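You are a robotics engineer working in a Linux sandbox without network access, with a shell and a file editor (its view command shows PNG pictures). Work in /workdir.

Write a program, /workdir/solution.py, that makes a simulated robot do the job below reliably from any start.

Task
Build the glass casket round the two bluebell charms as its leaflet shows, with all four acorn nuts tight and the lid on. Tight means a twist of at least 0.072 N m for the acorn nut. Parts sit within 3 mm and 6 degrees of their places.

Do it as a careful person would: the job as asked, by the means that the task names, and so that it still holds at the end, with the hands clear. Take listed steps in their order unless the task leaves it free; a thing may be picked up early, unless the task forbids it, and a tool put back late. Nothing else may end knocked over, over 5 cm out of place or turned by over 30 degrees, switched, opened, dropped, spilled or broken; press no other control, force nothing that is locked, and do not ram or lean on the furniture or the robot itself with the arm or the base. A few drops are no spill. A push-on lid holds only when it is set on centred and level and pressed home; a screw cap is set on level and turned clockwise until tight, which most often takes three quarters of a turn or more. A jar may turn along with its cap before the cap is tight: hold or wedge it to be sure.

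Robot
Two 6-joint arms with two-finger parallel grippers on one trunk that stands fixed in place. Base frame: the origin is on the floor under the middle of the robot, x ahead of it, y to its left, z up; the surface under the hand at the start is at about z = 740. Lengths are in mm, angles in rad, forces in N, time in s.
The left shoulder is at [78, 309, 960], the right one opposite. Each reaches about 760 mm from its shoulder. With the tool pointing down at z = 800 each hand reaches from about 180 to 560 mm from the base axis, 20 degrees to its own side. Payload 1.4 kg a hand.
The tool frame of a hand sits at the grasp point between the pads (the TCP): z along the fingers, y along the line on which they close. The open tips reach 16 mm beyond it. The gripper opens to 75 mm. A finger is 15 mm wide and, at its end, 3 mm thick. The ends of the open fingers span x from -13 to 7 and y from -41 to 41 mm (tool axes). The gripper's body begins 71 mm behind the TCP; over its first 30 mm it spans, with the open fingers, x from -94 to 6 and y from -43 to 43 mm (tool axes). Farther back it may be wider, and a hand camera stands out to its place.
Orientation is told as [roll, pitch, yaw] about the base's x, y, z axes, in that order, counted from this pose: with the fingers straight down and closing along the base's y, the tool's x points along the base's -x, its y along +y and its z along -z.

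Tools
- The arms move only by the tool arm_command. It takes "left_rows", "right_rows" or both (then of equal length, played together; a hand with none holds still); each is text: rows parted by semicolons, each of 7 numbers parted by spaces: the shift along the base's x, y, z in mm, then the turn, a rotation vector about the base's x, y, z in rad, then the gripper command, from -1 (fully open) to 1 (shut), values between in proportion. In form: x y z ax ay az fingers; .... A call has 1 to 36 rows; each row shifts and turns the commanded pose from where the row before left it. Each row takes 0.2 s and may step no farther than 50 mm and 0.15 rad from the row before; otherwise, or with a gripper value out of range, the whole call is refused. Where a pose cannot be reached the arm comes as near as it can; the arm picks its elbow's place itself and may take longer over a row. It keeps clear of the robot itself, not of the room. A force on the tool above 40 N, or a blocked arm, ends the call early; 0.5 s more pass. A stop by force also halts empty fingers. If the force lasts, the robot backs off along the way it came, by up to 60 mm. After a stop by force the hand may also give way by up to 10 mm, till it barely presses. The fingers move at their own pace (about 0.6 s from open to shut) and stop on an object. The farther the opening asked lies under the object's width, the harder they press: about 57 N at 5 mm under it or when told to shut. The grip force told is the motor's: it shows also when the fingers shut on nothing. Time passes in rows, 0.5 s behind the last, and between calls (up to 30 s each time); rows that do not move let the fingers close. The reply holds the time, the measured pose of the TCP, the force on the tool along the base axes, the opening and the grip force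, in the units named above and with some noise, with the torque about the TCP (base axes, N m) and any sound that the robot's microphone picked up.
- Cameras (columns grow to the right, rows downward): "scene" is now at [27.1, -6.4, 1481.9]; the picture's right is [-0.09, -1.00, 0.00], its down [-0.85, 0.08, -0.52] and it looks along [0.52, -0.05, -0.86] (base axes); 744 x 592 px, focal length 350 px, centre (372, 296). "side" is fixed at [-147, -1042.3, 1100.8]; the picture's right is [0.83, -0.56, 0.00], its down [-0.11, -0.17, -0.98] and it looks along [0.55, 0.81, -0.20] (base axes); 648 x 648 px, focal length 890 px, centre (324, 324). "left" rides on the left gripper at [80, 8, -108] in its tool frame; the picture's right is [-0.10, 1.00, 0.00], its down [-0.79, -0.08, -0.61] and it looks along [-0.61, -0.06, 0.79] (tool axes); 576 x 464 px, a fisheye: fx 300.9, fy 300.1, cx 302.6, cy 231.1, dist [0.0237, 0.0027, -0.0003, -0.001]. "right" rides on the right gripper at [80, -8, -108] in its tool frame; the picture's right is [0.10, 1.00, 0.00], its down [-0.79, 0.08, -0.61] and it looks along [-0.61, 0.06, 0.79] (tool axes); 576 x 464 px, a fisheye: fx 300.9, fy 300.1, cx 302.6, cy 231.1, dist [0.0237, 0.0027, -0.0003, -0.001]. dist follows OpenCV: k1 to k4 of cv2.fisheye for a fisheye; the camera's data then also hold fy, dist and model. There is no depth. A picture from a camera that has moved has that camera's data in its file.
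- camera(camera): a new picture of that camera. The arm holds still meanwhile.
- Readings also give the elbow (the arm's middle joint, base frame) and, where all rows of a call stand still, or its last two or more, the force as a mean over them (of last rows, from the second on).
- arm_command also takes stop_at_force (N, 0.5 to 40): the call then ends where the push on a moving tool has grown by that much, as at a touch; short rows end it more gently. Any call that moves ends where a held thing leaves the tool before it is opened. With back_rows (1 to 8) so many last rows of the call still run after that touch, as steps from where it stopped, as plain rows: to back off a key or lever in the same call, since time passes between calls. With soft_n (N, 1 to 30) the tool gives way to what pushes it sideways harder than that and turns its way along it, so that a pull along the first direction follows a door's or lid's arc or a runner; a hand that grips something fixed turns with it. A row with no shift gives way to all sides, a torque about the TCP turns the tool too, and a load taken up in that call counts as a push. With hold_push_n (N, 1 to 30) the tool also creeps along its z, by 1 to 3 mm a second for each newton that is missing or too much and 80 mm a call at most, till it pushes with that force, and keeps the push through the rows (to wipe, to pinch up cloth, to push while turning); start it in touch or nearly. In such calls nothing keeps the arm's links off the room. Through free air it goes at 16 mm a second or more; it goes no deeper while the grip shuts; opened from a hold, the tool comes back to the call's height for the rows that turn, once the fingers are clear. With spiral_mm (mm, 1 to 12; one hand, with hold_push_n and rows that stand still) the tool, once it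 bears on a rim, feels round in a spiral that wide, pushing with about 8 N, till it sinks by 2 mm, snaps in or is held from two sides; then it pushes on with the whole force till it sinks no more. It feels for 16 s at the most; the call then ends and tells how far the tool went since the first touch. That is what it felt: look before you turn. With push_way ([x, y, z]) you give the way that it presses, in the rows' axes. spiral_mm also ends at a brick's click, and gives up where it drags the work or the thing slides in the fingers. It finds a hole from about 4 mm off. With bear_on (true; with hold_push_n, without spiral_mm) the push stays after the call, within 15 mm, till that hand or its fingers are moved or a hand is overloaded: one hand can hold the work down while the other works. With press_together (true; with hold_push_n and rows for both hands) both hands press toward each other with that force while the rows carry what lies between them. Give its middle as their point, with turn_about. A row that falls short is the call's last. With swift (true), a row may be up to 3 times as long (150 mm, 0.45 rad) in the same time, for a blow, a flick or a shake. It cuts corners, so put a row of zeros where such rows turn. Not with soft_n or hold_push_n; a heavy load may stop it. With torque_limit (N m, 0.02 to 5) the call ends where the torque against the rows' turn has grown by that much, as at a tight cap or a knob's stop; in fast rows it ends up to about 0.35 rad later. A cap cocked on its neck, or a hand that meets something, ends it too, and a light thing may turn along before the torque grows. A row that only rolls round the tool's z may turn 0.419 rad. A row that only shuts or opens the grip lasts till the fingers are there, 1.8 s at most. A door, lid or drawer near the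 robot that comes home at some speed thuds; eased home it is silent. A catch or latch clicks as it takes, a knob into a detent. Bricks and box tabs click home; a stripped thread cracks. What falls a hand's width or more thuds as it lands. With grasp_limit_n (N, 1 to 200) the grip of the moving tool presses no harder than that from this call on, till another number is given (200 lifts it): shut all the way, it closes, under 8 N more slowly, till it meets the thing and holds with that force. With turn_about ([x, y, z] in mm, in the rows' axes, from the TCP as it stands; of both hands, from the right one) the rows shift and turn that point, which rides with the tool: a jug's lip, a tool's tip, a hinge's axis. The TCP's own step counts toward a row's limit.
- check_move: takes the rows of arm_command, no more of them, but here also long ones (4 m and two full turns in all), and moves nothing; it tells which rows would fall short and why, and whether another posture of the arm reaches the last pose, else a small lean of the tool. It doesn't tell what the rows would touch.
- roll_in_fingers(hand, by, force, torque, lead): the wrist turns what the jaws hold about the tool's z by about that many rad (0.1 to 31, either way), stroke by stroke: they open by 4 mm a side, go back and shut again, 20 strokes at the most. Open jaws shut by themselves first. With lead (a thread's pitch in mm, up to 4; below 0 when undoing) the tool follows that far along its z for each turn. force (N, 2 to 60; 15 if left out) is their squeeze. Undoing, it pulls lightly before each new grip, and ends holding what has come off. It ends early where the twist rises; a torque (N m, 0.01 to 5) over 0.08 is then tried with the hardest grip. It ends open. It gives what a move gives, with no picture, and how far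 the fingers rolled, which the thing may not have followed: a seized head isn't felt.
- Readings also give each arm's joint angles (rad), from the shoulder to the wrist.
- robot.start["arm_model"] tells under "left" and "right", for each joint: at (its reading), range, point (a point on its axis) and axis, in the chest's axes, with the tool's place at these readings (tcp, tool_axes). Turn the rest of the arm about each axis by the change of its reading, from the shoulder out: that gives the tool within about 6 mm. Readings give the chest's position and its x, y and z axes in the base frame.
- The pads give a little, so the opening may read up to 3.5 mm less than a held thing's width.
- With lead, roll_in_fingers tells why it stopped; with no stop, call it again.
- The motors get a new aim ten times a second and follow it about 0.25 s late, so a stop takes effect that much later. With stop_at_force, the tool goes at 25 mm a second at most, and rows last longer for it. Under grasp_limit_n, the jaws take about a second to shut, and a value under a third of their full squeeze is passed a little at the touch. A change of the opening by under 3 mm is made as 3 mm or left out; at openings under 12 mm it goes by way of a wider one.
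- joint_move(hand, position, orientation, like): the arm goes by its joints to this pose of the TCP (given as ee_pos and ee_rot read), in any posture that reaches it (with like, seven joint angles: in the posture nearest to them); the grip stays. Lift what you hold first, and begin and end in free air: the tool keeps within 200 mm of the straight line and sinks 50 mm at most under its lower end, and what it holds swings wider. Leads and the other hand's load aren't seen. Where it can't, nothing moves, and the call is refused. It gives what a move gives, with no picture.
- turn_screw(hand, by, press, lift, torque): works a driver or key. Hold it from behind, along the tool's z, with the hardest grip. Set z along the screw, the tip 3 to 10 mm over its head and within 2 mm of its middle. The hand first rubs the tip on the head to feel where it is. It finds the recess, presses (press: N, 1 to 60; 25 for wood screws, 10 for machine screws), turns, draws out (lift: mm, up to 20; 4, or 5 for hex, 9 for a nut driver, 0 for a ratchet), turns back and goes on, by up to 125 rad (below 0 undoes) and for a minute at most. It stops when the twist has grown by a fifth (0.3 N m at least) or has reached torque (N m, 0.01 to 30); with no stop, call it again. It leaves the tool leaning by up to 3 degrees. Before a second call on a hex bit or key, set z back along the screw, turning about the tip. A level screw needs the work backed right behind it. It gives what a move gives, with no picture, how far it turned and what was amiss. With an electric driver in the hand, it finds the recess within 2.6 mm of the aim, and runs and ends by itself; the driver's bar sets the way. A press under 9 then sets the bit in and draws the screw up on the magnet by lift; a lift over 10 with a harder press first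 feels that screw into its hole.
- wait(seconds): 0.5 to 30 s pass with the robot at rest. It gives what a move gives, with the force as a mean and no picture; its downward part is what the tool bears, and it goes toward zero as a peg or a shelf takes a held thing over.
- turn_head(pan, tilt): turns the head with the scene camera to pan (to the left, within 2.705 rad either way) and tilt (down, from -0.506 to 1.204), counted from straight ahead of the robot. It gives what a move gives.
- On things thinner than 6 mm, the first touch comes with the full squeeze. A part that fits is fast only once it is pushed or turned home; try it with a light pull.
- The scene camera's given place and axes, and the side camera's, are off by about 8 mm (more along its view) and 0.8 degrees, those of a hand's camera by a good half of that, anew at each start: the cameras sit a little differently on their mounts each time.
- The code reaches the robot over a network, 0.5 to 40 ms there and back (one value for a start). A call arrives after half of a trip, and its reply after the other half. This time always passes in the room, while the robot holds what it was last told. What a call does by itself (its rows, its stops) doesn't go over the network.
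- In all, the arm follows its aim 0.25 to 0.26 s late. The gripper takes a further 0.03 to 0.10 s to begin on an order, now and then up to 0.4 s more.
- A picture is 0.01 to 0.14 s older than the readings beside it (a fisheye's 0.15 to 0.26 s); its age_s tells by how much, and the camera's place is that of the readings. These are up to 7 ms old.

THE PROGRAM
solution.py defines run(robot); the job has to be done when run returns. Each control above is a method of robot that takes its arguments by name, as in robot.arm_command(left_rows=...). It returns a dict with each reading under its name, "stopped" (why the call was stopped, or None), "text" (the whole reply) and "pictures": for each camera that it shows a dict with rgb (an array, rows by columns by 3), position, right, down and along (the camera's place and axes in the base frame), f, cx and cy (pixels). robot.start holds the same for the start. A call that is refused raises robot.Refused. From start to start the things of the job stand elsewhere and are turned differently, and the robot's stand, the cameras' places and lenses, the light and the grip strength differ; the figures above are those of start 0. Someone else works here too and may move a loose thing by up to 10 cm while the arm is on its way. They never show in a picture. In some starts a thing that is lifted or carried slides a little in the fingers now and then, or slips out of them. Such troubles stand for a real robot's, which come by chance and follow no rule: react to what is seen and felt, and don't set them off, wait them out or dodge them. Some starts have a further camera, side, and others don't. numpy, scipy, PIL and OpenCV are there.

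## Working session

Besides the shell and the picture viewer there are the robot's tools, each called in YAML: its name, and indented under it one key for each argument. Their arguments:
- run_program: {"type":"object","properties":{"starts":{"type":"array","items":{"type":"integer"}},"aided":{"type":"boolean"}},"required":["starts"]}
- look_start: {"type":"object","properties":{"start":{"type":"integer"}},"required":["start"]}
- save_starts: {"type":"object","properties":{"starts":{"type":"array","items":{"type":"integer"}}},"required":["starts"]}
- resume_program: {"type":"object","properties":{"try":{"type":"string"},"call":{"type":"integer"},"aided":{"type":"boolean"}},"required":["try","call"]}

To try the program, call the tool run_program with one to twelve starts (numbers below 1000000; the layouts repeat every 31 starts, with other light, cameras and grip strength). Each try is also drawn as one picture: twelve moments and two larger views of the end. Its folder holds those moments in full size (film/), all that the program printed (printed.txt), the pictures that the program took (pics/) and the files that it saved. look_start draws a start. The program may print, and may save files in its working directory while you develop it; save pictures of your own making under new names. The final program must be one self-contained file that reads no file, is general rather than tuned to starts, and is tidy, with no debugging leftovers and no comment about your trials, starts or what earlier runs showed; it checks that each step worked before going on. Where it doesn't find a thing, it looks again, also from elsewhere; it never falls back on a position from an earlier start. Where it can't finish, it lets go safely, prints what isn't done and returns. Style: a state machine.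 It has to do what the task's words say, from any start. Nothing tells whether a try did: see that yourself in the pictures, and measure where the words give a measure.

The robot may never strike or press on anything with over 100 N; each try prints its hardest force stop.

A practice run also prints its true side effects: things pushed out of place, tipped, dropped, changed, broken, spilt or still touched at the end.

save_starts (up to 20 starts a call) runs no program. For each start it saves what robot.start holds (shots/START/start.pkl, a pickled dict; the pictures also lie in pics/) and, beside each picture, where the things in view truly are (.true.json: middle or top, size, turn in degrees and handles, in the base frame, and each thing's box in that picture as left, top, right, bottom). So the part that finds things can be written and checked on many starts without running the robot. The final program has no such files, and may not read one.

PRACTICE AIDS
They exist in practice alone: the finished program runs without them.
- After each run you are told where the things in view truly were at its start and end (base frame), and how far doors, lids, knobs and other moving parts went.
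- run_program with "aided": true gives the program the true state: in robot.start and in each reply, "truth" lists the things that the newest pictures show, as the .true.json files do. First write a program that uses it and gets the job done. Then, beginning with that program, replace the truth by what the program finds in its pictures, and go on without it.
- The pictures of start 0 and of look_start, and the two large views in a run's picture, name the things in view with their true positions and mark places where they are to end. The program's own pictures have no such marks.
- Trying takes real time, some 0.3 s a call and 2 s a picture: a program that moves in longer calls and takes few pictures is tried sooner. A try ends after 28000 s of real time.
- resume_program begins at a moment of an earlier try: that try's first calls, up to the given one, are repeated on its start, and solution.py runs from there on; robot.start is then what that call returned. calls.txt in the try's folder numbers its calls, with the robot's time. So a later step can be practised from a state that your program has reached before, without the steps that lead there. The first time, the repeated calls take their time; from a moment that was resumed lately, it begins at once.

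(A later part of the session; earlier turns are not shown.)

```bash
cd /workdir; cat src/e_scene.py src/f_sight.py src/f_small.py
```

```text
# ---------------------------------------------------------------- what is on the table

def centred(x, y, low, high):
    return (-x, -y, low), (x, y, high)


def patch(x, y, z, pitch=12.0):
    return [(a, b, z) for a in np.linspace(-x, x, int(2 * x / pitch) + 2) for b in np.linspace(-y, y, int(2 * y / pitch) + 2)]


def frame(x, y, z, pitch=10.0):
    return [p for p in patch(x, y, z, pitch) if abs(p[0]) == x or abs(p[1]) == y]


def pane_shape(half):
    shape = Shape()
    add_pane(shape, half)
    return shape


SHAPES = {"base": base_shape(), "rim": rim_shape(), "lid": lid_shape(), "cushion": cushion_shape(),
          "disc": disc_shape(), "bail": add_bail(Shape()), "charm": add_bail(disc_shape()),
          "nut": Convex(turned(NUT_PROFILE)), "rack": rack_shape((0, 0, 0, 0)),
          "nut board": Convex(np.array(frame(135, 35, 0) + frame(135, 35, BOARD))),
          "long pane": pane_shape(54), "short pane": pane_shape(34)}
SOLIDS = {
    "base": [centred(65, 45, 0, FLOOR)] + [((x - 6, y - 6, 0), (x + 6, y + 6, POST_TOP)) for x, y in STUDS]
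    + [((x - 2, y - 2, 0), (x + 2, y + 2, STUD_TOP)) for x, y in STUDS],
    "rim": [((-64, y - 6.5, 0), (64, y + 6.5, RIM_THICK)) for y in (-37.5, 37.5)]
    + [((x - 6.5, -44, 0), (x + 6.5, 44, RIM_THICK)) for x in (-57.5, 57.5)],
    "lid": [centred(56, 36, 0, 10), centred(7, 7, 0, 26)],
    "cushion": [centred(49, 29, 0, 12)],
    "charm": [centred(16.5, 7, 0, 8), centred(7, 16.5, 0, 8), centred(13, 13, 0, 11), ((0, -5, 2), (35, 5, 7))],
    "nut": [centred(6, 6, 0, 14), centred(3, 3, 0, 18)],
    "rack": [centred(65, 95, 0, BOARD)] + [((-29, y - 8, 0), (29, y + 8, 20)) for y in (-72, -24, 24, 72)],
    "long pane": [centred(54, 1.5, 0, PANE_HEIGHT)],
    "short pane": [centred(34, 1.5, 0, PANE_HEIGHT)],
    "rim board": [centred(70, 50, 0, BOARD)] + [((x - 4, -46, 0), (x + 4, 46, RIM_REST)) for x in (-36, 36)],
    "nut board": [centred(135, 35, 0, BOARD)],
    "bead board": [centred(85, 75, 0, BOARD), centred(62, 62, 0, 30), ((-70, -330, 0), (70, -110, 70)), ((-90, -520, 0), (90, -330, 140))],
    "leaflet": [((z * LEAFLET_LEAN - 3, -214, 0), (200, 214, z + 20)) for z in range(0, 260, 20)],
    "wall": [((15, -900, 0), (300, 900, 900))],
    "slab": [((-200, -445, 810), (155, 445, 890))],
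}


class Thing:
    def __init__(self, kind, T):
        self.anchor, self.parts = None, {}
        self.become(kind, T)

    def become(self, kind, T):
        self.kind, self.pose, self.solids, self.studied = kind, T, np.array(SOLIDS[kind], float), False

    @property
    def shape(self):
        if not self.parts:
            return SHAPES[self.kind]
        shape = Shape().join(SHAPES[self.kind], np.eye(4))
        for part, seat in self.parts.items():
            shape.join(part.shape, seat, edges=part.kind == "rim" or self.kind == "rack")
        return shape

    def put(self, T):
        """Sets the pose of the thing and of the parts that it carries."""
        self.pose = T
        for part, seat in self.parts.items():
            part.pose = T @ seat

    @property
    def middle(self):
        return apply(self.pose, self.solids[0].mean(0))

    def corners(self):
        return apply(self.pose, box_corners(self.solids[:, 0].min(0), self.solids[:, 1].max(0)))

    def bodies(self):
        return [apply(self.pose, box_corners(low, high)) for low, high in self.solids]

    @property
    def place(self):
        return self.pose[:3, 3]

    def distance(self, points):
        """How far each point is outside the thing."""
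        local = apply(inv(self.pose), points)[:, None]
        outside = np.maximum(self.solids[:, 0] - local, local - self.solids[:, 1])
        return (norm(np.maximum(outside, 0), axis=2) + np.minimum(outside.max(2), 0)).min(1)

    def skin(self, pitch=9.0):
        """Points all over the thing's boxes, in its own frame."""
        grids = [itertools.product(*(np.linspace(a, b, int((b - a) / pitch) + 2) for a, b in zip(low, high)))
                 for low, high in self.solids]
        return np.array([point for grid in grids for point in grid])


class Scene:
    def __init__(self):
        self.things, self.outline = [], None

    def add(self, kind, T):
        self.things.append(Thing(kind, T))
        return self.things[-1]

    def all(self, *kinds):
        return [thing for thing in self.things if thing.kind in kinds]

    def one(self, kind):
        return self.all(kind)[0]

    def inside(self, points):
        """How far points are from the table's edge, inward."""
        return np.array([cv2.pointPolygonTest(self.outline, (float(p[0]), float(p[1])), True) for p in points])

    def free_around(self, points, ignore=()):
        """For points on the table, the distance to the nearest thing or edge."""
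        points = np.c_[points[:, :2], np.full(len(points), TABLE + 4)]
        return np.min([self.inside(points)] + [thing.distance(points) for thing in self.things if thing not in ignore], axis=0)

    def clearance(self, points, ignore=(), table=True):
        """The least distance of the points from the things and the table."""
        least = min(points[:, 2].min() - TABLE, 40) if table else 40
        for thing in self.things:
            if thing in ignore:
                continue
            corners = thing.corners()
            near = points[((points > corners.min(0) - least) & (points < corners.max(0) + least)).all(1)]
            if len(near):
                least = min(least, thing.distance(near).min())
            if least <= 0:
                break
        return least


# ---------------------------------------------------------------- moving among the things

SPARE = 18.0


class Hand(Arm):
    """An arm that knows the scene and what it holds."""

    def __init__(self, rig, name):
        super().__init__(rig, name)
        self.scene, self.held, self.hold = rig.scene, None, None

    def points(self, gap=None):
        points = hand_points(self.gap if gap is None else gap)
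        return points if self.held is None else np.vstack([points, apply(self.hold, self.held.skin())])

    def room(self, T, gap=None, ignore=(), table=True):
        return self.scene.clearance(placed(self.side, T, self.points(gap)), (*ignore, self.held), table)

    def way_room(self, poses):
        """The least clearance on the way that `swing` takes through the poses."""
        points, least = self.points(), 40
        joints = [inverse(self.side, T)[0] for T in poses]
        for q0, q1 in zip(joints, joints[1:]):
            for u in np.linspace(0, 1, int(abs(q1 - q0).max() / 0.04) + 3):
                T = forward(self.side, q0 + (q1 - q0) * u)
                least = min(least, self.scene.clearance(placed(self.side, T, points), [self.held]))
                if least < 0:
                    return least
        return least

    def within_reach(self, T):
        """The pose, drawn toward the shoulder as far as it has to be."""
        inward = -np.r_[unit(T[:2, 3] - shoulder(self.side)[:2]), 0]
        for _ in range(30):
            q, spare = inverse(self.side, T)
            if spare > SPARE and q[3] < JOINT_HIGH[3] - 0.08:
                break
            T = shift(*4 * inward) @ T
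        return T

    def raised(self, T, level, inward):
        rise = max(level - apply(T, self.points())[:, 2].min(), 0)
        back = unit(shoulder(self.side)[:2] - T[:2, 3]) * np.clip(self.distance(T[:3, 3]) - 280, 0, inward)
        return self.within_reach(shift(*back, rise) @ T) if rise or inward else T

    def travel(self, goal):
        """Goes to a pose, over the things where the direct way is not clear."""
        other = self.rig.other(self)
        if not other.parked and not other.busy:
            other.park()
        self.parked = False
        self._route(goal)

    def way_to(self, goal):
        start = self.pose
        if norm(between(start, goal)[:3]) < 60 and self.way_room([start, goal]) >= min(20, self.room(start), self.room(goal)) - 1.5:
            return [goal]
        ways = []
        for level, inward in [(level, 0) for level in range(750, 961, 30)] + [(870, 80), (930, 80), (900, 160)]:
            aloft = [self.raised(T, level, inward) for T in (start, goal)]
            lack = max(20 - self.way_room(aloft), *(min(20, self.room(T)) - 1.5 - self.way_room([T, high])
                                                    for T, high in zip((start, goal), aloft)))
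            ways.append((lack, aloft + [goal]))
            if lack <= 0:
                break
        return min(ways[::-1], key=lambda way: way[0])[1]

    def _route(self, goal):
        way = self.way_to(goal)
        if not self.aim_known and self.room(self.pose) < 12 and len(way) > 1:
            self.glide(way[0], pace=20, hold=0)
        if self.room(self.pose) >= 12:
            self.regain_aim()
        stopped = self.swing([T for T in way if T is goal or norm(between(self.pose, T)) > 3], pace=36 if self.held is None else 24)
        if self.held is not None:
            self.held.put(self.pose @ self.hold)
        if stopped:
            raise Trouble("the %s arm was stopped: %s" % (self.name, stopped))

    def park(self):
        self._route(hand_pose((200, 500 * self.side, 1000), 0.95 * self.side))
        self.parked = True

    parked = busy = False

    def viewpoint(self, target, turn=0.0, tilt=0.0, lean=0.0, distance=90.0, aside=(15, 0)):
        """A clear pose within reach, near the one asked for, from which the camera sees the target."""
        for more_tilt, more_distance in sorted(itertools.product(np.arange(0, 0.9, 0.1), range(0, 160, 15)),
                                               key=lambda more: more[0] * 150 + more[1]):
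            for less_turn in (1, 0.7, 0.4, 0):
                T = hand_pose((0, 0, 0), self.azimuth(target) + turn * less_turn, tilt + more_tilt, lean)
                T[:3, 3] = target - T[:3, :3] @ (*aside, distance + more_distance)
                if self.spare(T) > SPARE and self.distance(T[:3, 3]) > 170 and self.room(T) > 20:
                    return T
        raise Trouble("the %s hand finds no place to look from" % self.name)

    def overlook(self, target, turn):
        """A clear pose from which the camera looks down on a small thing, steeply and from near by. With its cost."""
        choices = []
        for pitch, roll, ahead, distance in itertools.product(
                np.arange(-0.3, 1.1, 0.1), np.sign(turn) * np.arange(0.4, 2, 0.3), (-30, 0, 40, 80), (55, 75, 100, 140, 190)):
            R = rz(self.azimuth(target)) @ ry(-pitch) @ rz(roll) @ DOWN
            T = pose(R, target - R @ (ahead, 0, distance))
            line = target - apply(T, self.mount[:3, 3])
            slope = np.arccos(-unit(line)[2])
            cost = norm(line) + 150 * abs(slope - 0.45) + 20 * abs(roll - turn) + 30 * abs(pitch) + 0.2 * abs(ahead)
            choices.append((cost + 100 * (ahead < 0 and distance < 140), T))
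        return next(((cost, T) for cost, T in sorted(choices, key=lambda choice: choice[0])
                     if self.spare(T) > SPARE and self.distance(T[:3, 3]) > 150 and self.room(T, 75) > 20), (np.inf, None))


# ---------------------------------------------------------------- finding the large parts again

def in_sight(view, thing, share=0.55, within=300):
    eye = apply(inv(thing.pose), view.pose[:3, 3])
    return norm(eye) < within and len(edge_pixels(view, thing.shape, thing.pose)[0]) > share * len(thing.shape.edges(eye)[0])


RESTING = (20, 20, 0.2, 0.002, 0.002, 0.15)


def chart_of(scene, view, but=(), margin=3):
    """The chart of a picture, with the things in `but` left out."""
    bodies = [body for thing in but if thing.kind != "wall" for body in thing.bodies()]
    return Chart(view.without(*bodies, margin=margin), GRID[scene.free_around(GRID) > 15])


def sight(rig, view, thing, span=12, least=0.3, within=0, turn=0.25):
    """Fits a part that stands level on the table or its board, and learns from it. Tells whether it was found.

    With `within`, the part is first sought by its colours that far around.
    """
    shape, held, guess = thing.shape, view.arm.held, thing.pose
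    clear = view if held is None else view.without(held.corners())
    if within:
        rough = chart_of(rig.scene, clear).locate(paint_of(thing), guess, within, turn)
        say('   rough', thing.kind, rough.score, dif(guess, rough.pose))
        if rough.score < 0.25:
            return False
        guess = rough.pose
    fit = search(clear, shape, guess, span)
    if fit.score < least or slant(fit.pose) > 12 * DEG:
        return False
    thing.anchor = rig.learn(view, fit, TABLE + RIM_REST * (guess[2, 3] > TABLE + 8), thing.anchor)
    for other in rig.scene.things:
        if other.anchor is not None:
            other.put(flat(*rig.anchors[other.anchor]))
    clear.pose = view.pose
    thing.put(levelled(refine([clear], shape, fit.pose, RESTING, 3, thing.pose).pose))
    return True


CALIBRATION_VIEWS = ((0, 0.3, 0, 130), (-0.9, 0.1, 0.2, 110), (-1.8, 0, -0.2, 90), (-0.7, 0.7, 0, 80), (0, -0.4, 0.1, 80),
                     (0.6, 0.6, -0.1, 90), (1.8, 0.1, 0.2, 90), (1.0, -0.3, -0.2, 80), (0, 0, 0, 70))


def calibrate(rig, arm, things):
    """Looks at known parts from many sides, to learn the arm's errors and its camera's seat."""
    things = sorted(things, key=lambda thing: arm.distance(thing.place))
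    views = []
    for k, (turn, tilt, lean, distance) in enumerate(CALIBRATION_VIEWS):
        target = things[0] if tilt < 0 else things[k % len(things)]
        arm.travel(arm.viewpoint(target.place + (0, 0, 15), turn, tilt, lean, distance + 40 * (k < 2)))
        views.append(arm.look())
        if k == 1:
            arm.find_mount(views)
        for view in views if k == 1 else views[-1:] if k > 1 else ():
            for thing in things:
                view.pose = arm.true(view.q, view.slack) @ arm.mount
                if in_sight(view, thing):
                    sight(rig, view, thing, 15, within=70 * (k < 3 or thing.anchor is None))
    arm.find_mount(views)


# ---------------------------------------------------------------- finding charms and nuts from close by

def span_of(view, place, mm):
    return int(mm * view.focal[0] / norm(place - view.pose[:3, 3])) + 2


def levels_at(scene, place, margin):
    """The heights at which a small thing may lie there: on the table, on the nuts' board, or either."""
    if (abs(apply(inv(scene.one("base").pose), place)[:2]) < (55, 35)).all():
        return [TABLE + FLOOR + RECESS_FLOOR + 1]
    local = [abs(apply(inv(board.pose), place)[:2]) - board.solids[0, 1, :2] for board in scene.all("nut board")]
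    outside = min((side.max() for side in local), default=0)
    return [TABLE] * bool(outside > -margin) + [TABLE + BOARD] * bool(outside < margin)


def bail_merit(view, T):
    """How well the picture shows a dark bail where a charm at pose T would have it."""
    points, uv, _, normal = edge_pixels(view, SHAPES["bail"], T)
    if len(points) < 4:
        return 0.0
    core = np.c_[np.minimum(points[:, 0], BAIL[0]), 0 * points[:, 0], points[:, 2]]
    inside, outside = (view.sample(view.pixel(apply(T, core + (points - core) * k))[None])[0] for k in (0.45, 1.7))
    darker = np.log((outside[:, 1:].sum(1) + 8) / (inside[:, 1:].sum(1) + 8))
    return np.clip(darker, -0.2, 0.45).sum() / 20


def fit_charm(views, place, levels, spread=15):
    """A charm lying near that place, level or leaning on something. The last view counts most."""
    views = [view.lit(place) for view in views]
    view, disc = views[-1], SHAPES["disc"]
    guesses = [flat(*place[:2], z, 0) for z in levels]
    level = best(refine([view], disc, T, RESTING, 4) for T in slide(view, disc, guesses, span_of(view, place, spread), True))
    if level.pose is None:
        return level
    middle, leaning = apply(level.pose, (0, 0, 5)), []
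    for a in np.arange(8) * np.pi / 4:
        start = pose(rot(rz(a)[:, 0] * 20 * DEG), view.on_level(view.pixel(middle), TABLE + 11)) @ shift(z=-5)
        leaning.append(refine(views, disc, start, (20, 20, 1, 0.1, 0.1, 0.01), 6))
    leaning = best(fit for fit in leaning if 6 * DEG < slant(fit.pose) < 40 * DEG)
    rival = np.mean([refine([v], disc, level.pose, RESTING, 4).score for v in views])
    fit, free = (leaning, (20, 20, 0.2, 0.004, 0.004, 0.1)) if leaning.score > rival + 0.02 else (level, RESTING)
    turns = [fit.pose @ pose(rz(a)) for a in np.arange(0, 360, 3) * DEG]
    merits = [np.mean([bail_merit(v, T) for v in views]) for T in turns]
    fit = refine([view], SHAPES["charm"], turns[np.argmax(merits)], free, 3)
    fit.bail = max(merits)
    return fit


def lying(place, yaw, level):
    """Pose of a nut that lies with its middle at that place and its dome toward yaw."""
    return pose(rz(yaw) @ ry(np.pi / 2), (*place[:2], level + 6.45)) @ shift(z=-NUT_MIDDLE)


NUT_MIDDLE = 7.0


def outline_match(view, T, span):
    """Slides a nut's outline over the brass in the picture. Gives the match and the shift in pixels."""
    outline = cv2.convexHull(view.pixel(apply(T, SHAPES["nut"].skin)).astype(np.float32))[:, 0]
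    corner, size = np.floor(outline.min(0)) - 4, np.ptp(outline, axis=0).astype(int) + 10
    fine = np.zeros(4 * size[::-1], np.uint8)
    cv2.fillConvexPoly(fine, np.round(((outline - corner + 0.5) * 4 - 0.5) * 8).astype(np.int32), 255, shift=3)
    inside = cv2.resize(fine, size, interpolation=cv2.INTER_AREA).astype(np.float32) / 255
    around = cv2.dilate(inside, cv2.getStructuringElement(cv2.MORPH_ELLIPSE, (7, 7))) - inside
    grid = np.dstack(np.meshgrid(*(corner[i] - span + np.arange(size[i] + 2 * span) for i in (0, 1))))
    yellow, shown = view.sample(grid)[..., 0], view.shows(grid)
    full = max(np.sort((yellow * shown).ravel())[-int(0.35 * inside.sum()) - 1], 34)
    brass = np.clip((yellow / full - 0.62) / 0.22, -1, 1) * shown
    match = cv2.matchTemplate(brass.astype(np.float32), inside - 0.7 * around, cv2.TM_CCORR) / (inside + 0.7 * around).sum()
    away = norm(np.indices(match.shape) - span, axis=0) / span
    y, x = np.unravel_index((match - 0.1 * away ** 2 - (away > 1)).argmax(), match.shape)
    return match[y, x], np.array([x, y]) - span


def hole_merit(view, T):
    """Where the flat end of a nut at pose T faces the camera: whether its dark hole is there."""
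    facing = np.clip((unit(T[:3, 3] - view.pose[:3, 3]) @ T[:3, 2] - 0.1) / 0.3, 0, 1)
    spots = [(x, y, 0.8) for x in (-1, 0, 1) for y in (-1, 0, 1)] + list(SHAPES["nut"].skin[40:160:4] * (0.6, 0.6, 1))
    light = view.sample(view.pixel(apply(T, spots))[None])[0].sum(1)
    return facing * np.clip((0.55 - np.sort(light[:9])[2] / (np.percentile(light[9:], 75) + 1)) / 0.2, -1, 1)


def fit_nut(views, place, levels, spread=15):
    """A nut lying or standing near that place, in a few views. The last one gives the pose."""
    brass, fits = [view.brass() for view in views], []
    for level in levels:
        for T in [flat(*place[:2], level, 0)] + [lying(place, yaw, level) for yaw in np.arange(16) * np.pi / 8]:
            middle, poses, score = apply(T, (0, 0, NUT_MIDDLE)), [], 0
            for view, yellow in zip(views, brass):
                match, move = outline_match(yellow, T, span_of(view, middle, spread))
                poses.append(shift(*(view.on_level(view.pixel(middle) + move, middle[2]) - middle)) @ T)
                score += (match + 0.1 * hole_merit(view, poses[-1])) / len(views)
            fits.append((score, poses))
    finer = []
    for score, poses in sorted(fits, key=lambda fit: -fit[0])[:6]:
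        free = (20, 20, 0.02, 0.002, 0.002, 0.002 if slant(poses[0]) < 0.5 else 0.12)
        parts = [refine([view], SHAPES["nut"], T, free, 3) for view, T in zip(brass, poses)]
        score += np.mean([part.score + 0.1 * hole_merit(view, part.pose) for view, part in zip(views, parts)])
        apart = between(parts[0].pose @ shift(z=NUT_MIDDLE), parts[-1].pose @ shift(z=NUT_MIDDLE))
        finer.append(Fit(parts[-1].pose, score - 0.03 * max(norm(apart[:3]) - 2, 0) - 0.3 * max(abs(apart[5]) - 0.1, 0)))
    return best(finer)
```

```bash
cd /workdir; cat src/g_handling.py src/g_survey.py
```

```text
# ---------------------------------------------------------------- ways to hold the parts

TIP_CORNERS = np.array([(6.7, 0, 16.8), (-4.2, 0, 16.2)])
TILTS = np.arange(-20, 46, 5) * DEG
QUARTERS = np.arange(4) * np.pi / 2
HALVES = QUARTERS[::2]


class Grip:
    """The tool's pose on a thing, with the width between the pads and the opening to come in with."""

    def __init__(self, point, yaw, tilt, depth, floor, width, opening, force, cost=0.0, lean=0.0):
        T = hand_pose((0, 0, 0), yaw, tilt, lean)
        T[:3, 3] = point - T[:3, :3] @ (1, 0, 16.5 - depth)
        T[2, 3] += max(floor - apply(T, TIP_CORNERS)[:, 2].min(), 0)
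        self.pose, self.tilt, self.width, self.opening, self.force, self.cost = T, tilt, width, opening, force, cost


def grips(thing):
    if thing.kind == "base":
        return [Grip((x, y, 47), yaw, tilt, 12, 0, 12, 34, 60, abs(tilt) * 10)
                for x, y in STUDS for yaw in QUARTERS for tilt in TILTS]
    if thing.kind == "cushion":
        return [Grip((0, 0, 8), yaw, tilt, 3, 5.5, 58, 75, 14, abs(tilt - 0.1) * 10) for yaw in HALVES for tilt in TILTS]
    if thing.kind == "charm":
        return [Grip((0, 0, 5.5), yaw + turn, tilt, 2, 3.3, 34, 46, 25, abs(tilt) * 10 + abs(turn) * 2)
                for yaw in HALVES for turn in np.arange(-45, 46, 15) * DEG for tilt in TILTS]
    if thing.kind == "lid":
        return [Grip((0, 0, 21), yaw, tilt, 7, 12, 14, 34, 40, abs(tilt) * 10)
                for yaw in np.arange(12) * np.pi / 6 for tilt in TILTS]
    if thing.kind == "rim":
        bars = [(x, y, 0) for x in (-15, 0, 15) for y in (37.5, -37.5)]
        bars += [(x, y, np.pi / 2) for x in (57.5, -57.5) for y in (-15, 0, 15)]
        floor = -4 if thing.place[2] > TABLE + 8 else 0.6
        return [Grip((x, y, 2), along + yaw, tilt, 5, floor, 13, 24, 60, abs(tilt) * 8 + np.hypot(x, y) / 15 - 2.5)
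                for x, y, along in bars for yaw in HALVES for tilt in TILTS]
    if thing.kind == "nut":
        return upright_nut_grips(TILTS) if slant(thing.pose) < 0.5 else lying_nut_grips()
    return [Grip((0, 0, PANE_HEIGHT - 7), yaw, tilt, 8, 0, 3, 20, 50, abs(tilt) * 10) for yaw in HALVES for tilt in TILTS]


def rail_grips(lean=0.0):
    """Grips on the rack's rails. One that leans must be light, or it would tip the rack."""
    return [Grip((0, (k - 1.5) * PANE_PITCH, 15), yaw, tilt, 4, 10, 15.8, 30, 8 if lean else 40, abs(tilt) * 10, lean)
            for k in range(4) for yaw in HALVES for tilt in TILTS]


def rake_grips():
    """Grips near the end of one of the rim's bars, with the fingers pointing along it."""
    ends = [(-39.5 * s, y, (1 - s) * np.pi / 2) for s in (1, -1) for y in (37.5, -37.5)]
    ends += [(x, -19 * s, s * np.pi / 2) for s in (1, -1) for x in (57.5, -57.5)]
    return [Grip((x, y, 2.7), yaw, tilt, 0, -1.5, 13, 24, 60) for x, y, yaw in ends for tilt in np.arange(35, 56, 4) * DEG]


def upright_nut_grips(tilts):
    return [Grip((0, 0, 5), yaw, tilt, 3.2, 1.8, 12.8, 26, 30, abs(tilt) * 10)
            for yaw in np.arange(24) * np.pi / 12 for tilt in tilts]


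def lying_nut_grips():
    """Grips across a lying nut. `pointing` tells how far the fingers lean toward its flat end."""
    choices = []
    for yaw, skew, tilt in itertools.product(HALVES, np.arange(-80, 81, 20) * DEG, np.arange(-35, 46, 5) * DEG):
        width = 12.8 * np.cos(skew) + 16 * abs(np.sin(skew))
        grip = Grip((0, 0, 6.4), yaw + skew, tilt, 5.6, 0.8, 12.8, width + 14, 30, abs(tilt) * 4 + abs(skew) * 15)
        grip.skew, grip.pointing = skew, -tilt * np.cos(yaw)
        if abs(skew) < 0.01:
            grip.pose[0, 3] -= apply(grip.pose, TIP_CORNERS)[:, 0].min() + NUT_MIDDLE - 0.6 if grip.pointing > 0.2 else 2
        grip.pose = inv(lying((0, 0), 0, 0)) @ grip.pose
        choices.append(grip)
    return choices


class Plan:
    def __init__(self, arm, grip, target, cost):
        self.arm, self.grip, self.target, self.cost = arm, grip, target, cost


def reach_cost(arm, T):
    spare = arm.spare(T)
    return np.inf if spare < 8 or arm.distance(T[:3, 3]) < 130 else max(45 - spare, 0) ** 2 / 150


def room_cost(arm, T, gap, thing, ignore=()):
    """How tight it is for the hand to come down to a pose."""
    points = placed(arm.side, T, hand_points(gap))
    ignore = [thing, *thing.parts, *ignore]
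    room = min(arm.scene.clearance(points + (0, 0, z), ignore, table=False) for z in (0, 12, 30))
    room = min(room, apply(T, BULK_POINTS)[:, 2].min() - TABLE - 5)
    return np.inf if room < 0.5 else max(7 - room, 0) ** 2 / 4


def pick_cost(rig, thing, ignore=(), choices=None):
    """How hard it is to pick a thing up, at best."""
    picks = [(grip.cost + reach_cost(arm, thing.pose @ grip.pose), arm, grip) for arm in rig.arms for grip in choices or grips(thing)]
    least = np.inf
    for cost, arm, grip in sorted(picks, key=lambda pick: pick[0]):
        if cost < least:
            least = min(least, cost + room_cost(arm, thing.pose @ grip.pose, grip.opening, thing, ignore))
    return least


def plan(rig, thing, targets, choices=None, arms=None):
    """The best arm and grip to bring a thing to one of the targets (pose, cost), or None."""
    chosen, least, picks = None, np.inf, []
    for arm, grip in itertools.product(arms or rig.arms, grips(thing) if choices is None else choices):
        picks.append((grip.cost + reach_cost(arm, thing.pose @ grip.pose), arm, grip))
    for cost, arm, grip in sorted(picks, key=lambda pick: pick[0]):
        if cost >= least:
            break
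        cost += room_cost(arm, thing.pose @ grip.pose, grip.opening, thing)
        if cost >= least:
            continue
        ends = [(cost + extra + reach_cost(arm, target @ grip.pose), target)
                for target, extra in (targets(grip) if callable(targets) else targets) if cost + extra < least]
        for total, target in sorted(ends, key=lambda end: end[0])[:60]:
            if total >= least:
                break
            total += room_cost(arm, target @ grip.pose, grip.width + 6, thing)
            if total < least:
                chosen, least = Plan(arm, grip, target, total), total
    return chosen


def endings(rig, thing, targets, choices, count=30):
    """The best ways to hold a thing at the targets: (cost, arm, grip)."""
    ways = sorted(((grip.cost + extra + reach_cost(arm, target @ grip.pose), arm, grip, target)
                   for arm, grip, (target, extra) in itertools.product(rig.arms, choices, targets)), key=lambda way: way[0])
    found = []
    for cost, arm, grip, target in ways:
        if cost == np.inf or len(found) == count:
            break
        cost += room_cost(arm, target @ grip.pose, grip.width + 6, thing)
        if cost < np.inf:
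            found.append((cost, arm, grip))
    return found


def onward_cost(ways, T):
    return min((cost + reach_cost(arm, T @ grip.pose) for cost, arm, grip in ways), default=np.inf)


# ---------------------------------------------------------------- picking up and setting down

def above(arm, T, height):
    return arm.within_reach(shift(z=height) @ T)


def grasp(arm, thing, grip, within=(1.5, 1.5, 1.0)):
    """Comes down on a thing from just above, and shuts the hand on it."""
    goal = thing.pose @ grip.pose
    if arm.glide(shift(z=3) @ goal, hold=1):
        raise Trouble("the hand met something over the " + thing.kind)
    arm.settle(goal, within, 1.0 * DEG, 5)
    gap = arm.shut(grip.force)
    if not grip.width - 5 < gap < grip.opening - 6:
        release(arm, grip.opening)
        raise Trouble("the fingers missed the " + thing.kind)
    hold = inv(arm.pose) @ thing.pose
    hold[1, 3] -= apply(hold, grip.pose[:3, 3])[1]
    arm.held, arm.hold, arm.width, thing.anchor = thing, hold, gap, None


def release(arm, opening, rise=45):
    if arm.held is not None:
        arm.held.put(arm.pose @ arm.hold)
    arm.held = None
    arm.open_to(opening)
    arm.rise(rise, 15)


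def press_down(arm, goal, press=3.0, beyond=8.0, follow=True):
    """Lowers the hand until it bears on something or is beyond the goal. Tells how far above the goal it ends."""
    if arm.pose[2, 3] - goal[2, 3] > 9:
        arm.glide(shift(z=4) @ goal, pace=6, hold=1)
    for _ in range(12):
        before, lag = arm.pose, arm.reading[2, 3] - arm.aim[2, 3]
        move = (goal[:3, 3] - before[:3, 3]) * (follow and lag < 4)
        arm.nudge((*np.clip(move[:2], -0.7, 0.7), -2.5), hold=1)
        bears = arm.reading[2, 3] - arm.aim[2, 3] > 4.5 + press and before[2, 3] - arm.pose[2, 3] < 0.8
        if bears or arm.pose[2, 3] < goal[2, 3] - beyond:
            break
    return arm.pose[2, 3] - goal[2, 3]


def wiggle(arm, radius):
    """Works the hand round in a small spiral and back to its middle, keeping its push."""
    u = np.arange(1, 25) / 24
    size, angle = radius * np.minimum(np.sqrt(u / 0.7), (1 - u) / 0.3), 8 * np.pi * u
    arm.send([moved(arm.aim, np.array([r * np.cos(a), r * np.sin(a), 0, 0, 0, r / 300 * np.sin(2.3 * a)]))
              for r, a in zip(size, angle)], hold=1)


# ---------------------------------------------------------------- knowing where everything is

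class Lost(Trouble):
    """A part is not where it was last seen."""

    def __init__(self, thing, why="is not where it was"):
        super().__init__("the %s %s" % (thing.kind, why))
        self.thing = thing


LARGE = ("base", "cushion", "rack", "rim", "lid")
SMALL = {"charm": 2, "nut": 4}
HEAD_VIEWS = ((0, 0.95), (-0.4, 1.05), (0.4, 1.05), (0, 0.7))
LEAST_SCORE = {"charm": 0.27, "nut": 0.8}


class Surveyor(Rig):
    """Finds the large things with the head's camera, and the small ones with those of the hands."""

    def __init__(self, robot):
        super().__init__(robot)
        self.head_error = np.eye(4)

    @property
    def base(self):
        return self.scene.one("base")

    def carrier(self, thing):
        return next((other for other in self.scene.things if thing in other.parts), None)

    def nearest_arm(self, place):
        return min(self.arms, key=lambda arm: arm.distance(place))

    def head_view(self, pan, tilt):
        for arm in self.arms:
            if not arm.parked:
                arm.park()
        self.call("turn_head", pan=pan, tilt=tilt)
        view = View(self.robot.camera(camera="scene")["pictures"]["scene"])
        view.pose = self.head_error @ view.pose
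        return view

    def take_stock(self):
        for angles in HEAD_VIEWS:
            found = lay_out(self.head_view(*angles))
            missing = [kind for kind in LARGE if not found.all(kind)]
            if not missing:
                self.scene.things, self.scene.outline = found.things, found.outline
                return
        raise Trouble("not found: " + ", ".join(missing))

    def calibrate_arms(self):
        """Calibrates both arms, and brings what only the head has seen into line with what they saw."""
        large = self.scene.all(*LARGE)
        surveyed = {thing: thing.pose for thing in self.scene.things}
        outline = np.c_[self.scene.outline, np.zeros(len(self.scene.outline))]
        for arm in self.arms:
            calibrate(self, arm, [self.base] + sorted(set(large) - {self.base}, key=lambda thing: arm.distance(thing.place))[:2])
            seen = [thing for thing in large if thing.anchor is not None]
            if len(seen) < 2:
                raise Trouble("the %s hand's camera does not find the parts" % arm.name)
            change = rigid_match(np.array([surveyed[thing][:3, 3] for thing in seen]), np.array([thing.place for thing in seen]))
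            for thing in self.scene.things:
                if thing.anchor is None and thing.kind != "slab" and self.carrier(thing) is None:
                    thing.put(change @ surveyed[thing])
            self.scene.outline = apply(change, outline)[:, :2].astype(np.float32)
        self.head_error = change @ self.head_error
        self.scene.one("rim board").put(shift(z=TABLE - self.scene.one("rim").place[2]) @ self.scene.one("rim").pose)

    def review(self, angles=HEAD_VIEWS[0], radius=150):
        """Finds anew, with the head's camera, the large things that have been moved. Gives the picture."""
        view, held = self.head_view(*angles), [arm.held for arm in self.arms]
        for thing in self.scene.all(*LARGE):
            if thing in held or self.carrier(thing) is not None:
                continue
            others = [other for other in self.scene.things if other not in (thing, *thing.parts)
                      and other.kind not in (*SMALL, "rim board")]
            chart, paint = chart_of(self.scene, view, others, 0), paint_of(thing)
            here, fit = chart.locate(paint, thing.pose, 12, 0.08), chart.locate(paint, thing.pose, radius, np.pi / 2)
            say('   review', thing.kind, here.score, fit.score, dif(thing.pose, fit.pose))
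            if fit.score > max(here.score + 0.12, 0.4):
                thing.put(fit.pose)
                thing.anchor = None
                if thing.kind == "rim" and norm((thing.place - self.scene.one("rim board").place)[:2]) > 40:
                    thing.put(chart.locate(paint, shift(z=TABLE - thing.place[2]) @ thing.pose, 20, 0.1).pose)
        return view

    def overviews(self, arm):
        """Poses from which a hand's camera looks down on the table."""
        poses = [hand_pose(shoulder(arm.side) + rz(azimuth) @ (r, 0, z), azimuth + turn, tilt)
                 for azimuth in np.arange(-40, 81, 15) * DEG * -arm.side for r in (240, 330, 420, 510) for z in (-40, 60)
                 for turn in (0, 1.3, -1.3) for tilt in (0, 0.3)]
        return [T for T in poses if arm.spare(T) > SPARE and T[0, 3] > 200 and arm.room(T) > 30]

    def is_new(self, kind, place, but=None, share=1.0):
        return all(norm((thing.middle - place)[:2]) > share * (14, 26, 30)[(thing.kind, kind).count("charm")]
                   for thing in self.scene.all(*SMALL) if thing is not but)

    def strangers(self, view, but=None, close=True):
        """Nuts and charms in a picture that are not known yet, as (kind, place); and the view that was searched."""
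        low = self.scene.all(*SMALL, "nut board")
        chart = chart_of(self.scene, view, [thing for thing in self.scene.things if thing not in low], 3 if close else 1)
        for board in self.scene.all("nut board") if close else ():
            fit = refine([chart.view.showing(40 * chart.tints["table"])], board.shape, board.pose, (3, 3, 0.01, 1e-4, 1e-4, 0.01), 4)
            board.pose = fit.pose if fit.score > 0.3 else board.pose
        return [(kind, place) for _, kind, place in chart.small_things(close) if abs(place[1]) < 560
                and self.scene.free_around(place[None], low)[0] > 1 and self.is_new(kind, place, but)], chart.view

    def missing(self):
        return [kind for kind, count in SMALL.items() for _ in range(count - len(self.scene.all(kind)))]

    def search_table(self, centre):
        """Looks over the table, first near that place, until all charms and nuts are known."""
        found, blanks = self.strangers(self.review(), close=False)[0], []
        spots = GRID[self.scene.free_around(GRID, self.scene.all(*SMALL, "nut board")) > 4]
        weight = 1 / (1 + (norm(spots - centre[:2], axis=1) / 150) ** 2)
        poses = [(arm, T) for arm in self.arms if arm.held is None for T in self.overviews(arm)]

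        def overlooked(view, margin):
            return np.all([overlooks(view, spots + margin * corner) for corner in CORNERS], axis=0)

        def gain(arm, T):
            arm.open_view.pose = T @ arm.mount
            return weight[overlooked(arm.open_view, 8)].sum() * (0.6 if arm.parked else 1)

        for k in range(14):
            say('overview', k, [(k, p[:2].round()) for k, p in found])
            for kind, place in found:
                fresh = self.is_new(kind, place) and sum(norm(place - blank) < 20 for blank in blanks) < 2
                if self.missing() and fresh and not self.take_in(kind, place):
                    blanks.append(place)
            if not self.missing():
                return
            if k == 6:
                found = self.strangers(self.review(HEAD_VIEWS[1]), close=False)[0]
                continue
            arm, T = poses.pop(np.argmax([gain(*entry) for entry in poses]))
            arm.grip = -1.0
            arm.travel(T)
            found, view = self.strangers(arm.look())
            weight[overlooked(arm.open_view, 8)] *= 0.3
            weight[overlooked(view, 14)] *= 0.1
        raise Trouble("not found: a " + " and a ".join(self.missing()))

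    def take_in(self, kind, place):
        """Studies what may be a charm or nut, and keeps it if it is one."""
        thing = self.scene.add(kind, flat(*place[:2], levels_at(self.scene, place, 0.1)[-1], 0))
        try:
            self.study(thing, SMALL)
        except Lost:
            self.scene.things.remove(thing)
            return False
        kin = [other for other in self.scene.all(thing.kind) if other is not thing]
        if len(kin) == SMALL[thing.kind]:
            # One too many: one of the others has been moved since it was seen.
            loose = [other for other in kin if self.carrier(other) is None]
            self.scene.things.remove(min(loose or [thing], key=lambda other: norm(other.place - thing.place)))
        return True

    def study(self, thing, kinds=()):
        """Looks at a charm or nut from two sides, to tell how it lies and which of the kinds it is."""
        views, free = [], [arm for arm in self.arms if arm.held is None]
        for turn in (0.7, -0.9):
            _, T, arm = min(((*arm.overlook(thing.middle, turn), arm) for arm in free),
                            key=lambda way: way[0] + 0.1 * way[2].distance(thing.middle) + 1000 * bool(views and way[2] is not views[0].arm))
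            if T is None:
                raise Lost(thing, "cannot be looked at")
            arm.grip = -1.0
            arm.travel(T)
            views.append(arm.look())
            place, spread = thing.middle, 8
            if len(views) == 1 or not thing.studied:
                near = [other for _, other in self.strangers(views[-1], thing)[0] if norm(other - place) < 45]
                place, spread = min(near, key=lambda other: norm(other - thing.middle), default=place), 18
            thing.studied, hope = False, 0
            for kind in kinds or [thing.kind]:
                fit = (fit_nut if kind == "nut" else fit_charm)(views, place, levels_at(self.scene, place, spread + 6), spread)
                say('   study', arm.name[0], kind, fit.score, fit.pose is not None and show(fit.pose), place[:2].round())
                hope = max(hope, fit.score / LEAST_SCORE[kind])
                if fit.score > LEAST_SCORE[kind] and self.is_new(kind, fit.pose[:3, 3], thing, 0.6):
                    thing.become(kind, fit.pose)
                    thing.studied = True
                    break
            if hope < 0.5:
                break
        if not thing.studied:
            raise Lost(thing)
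```

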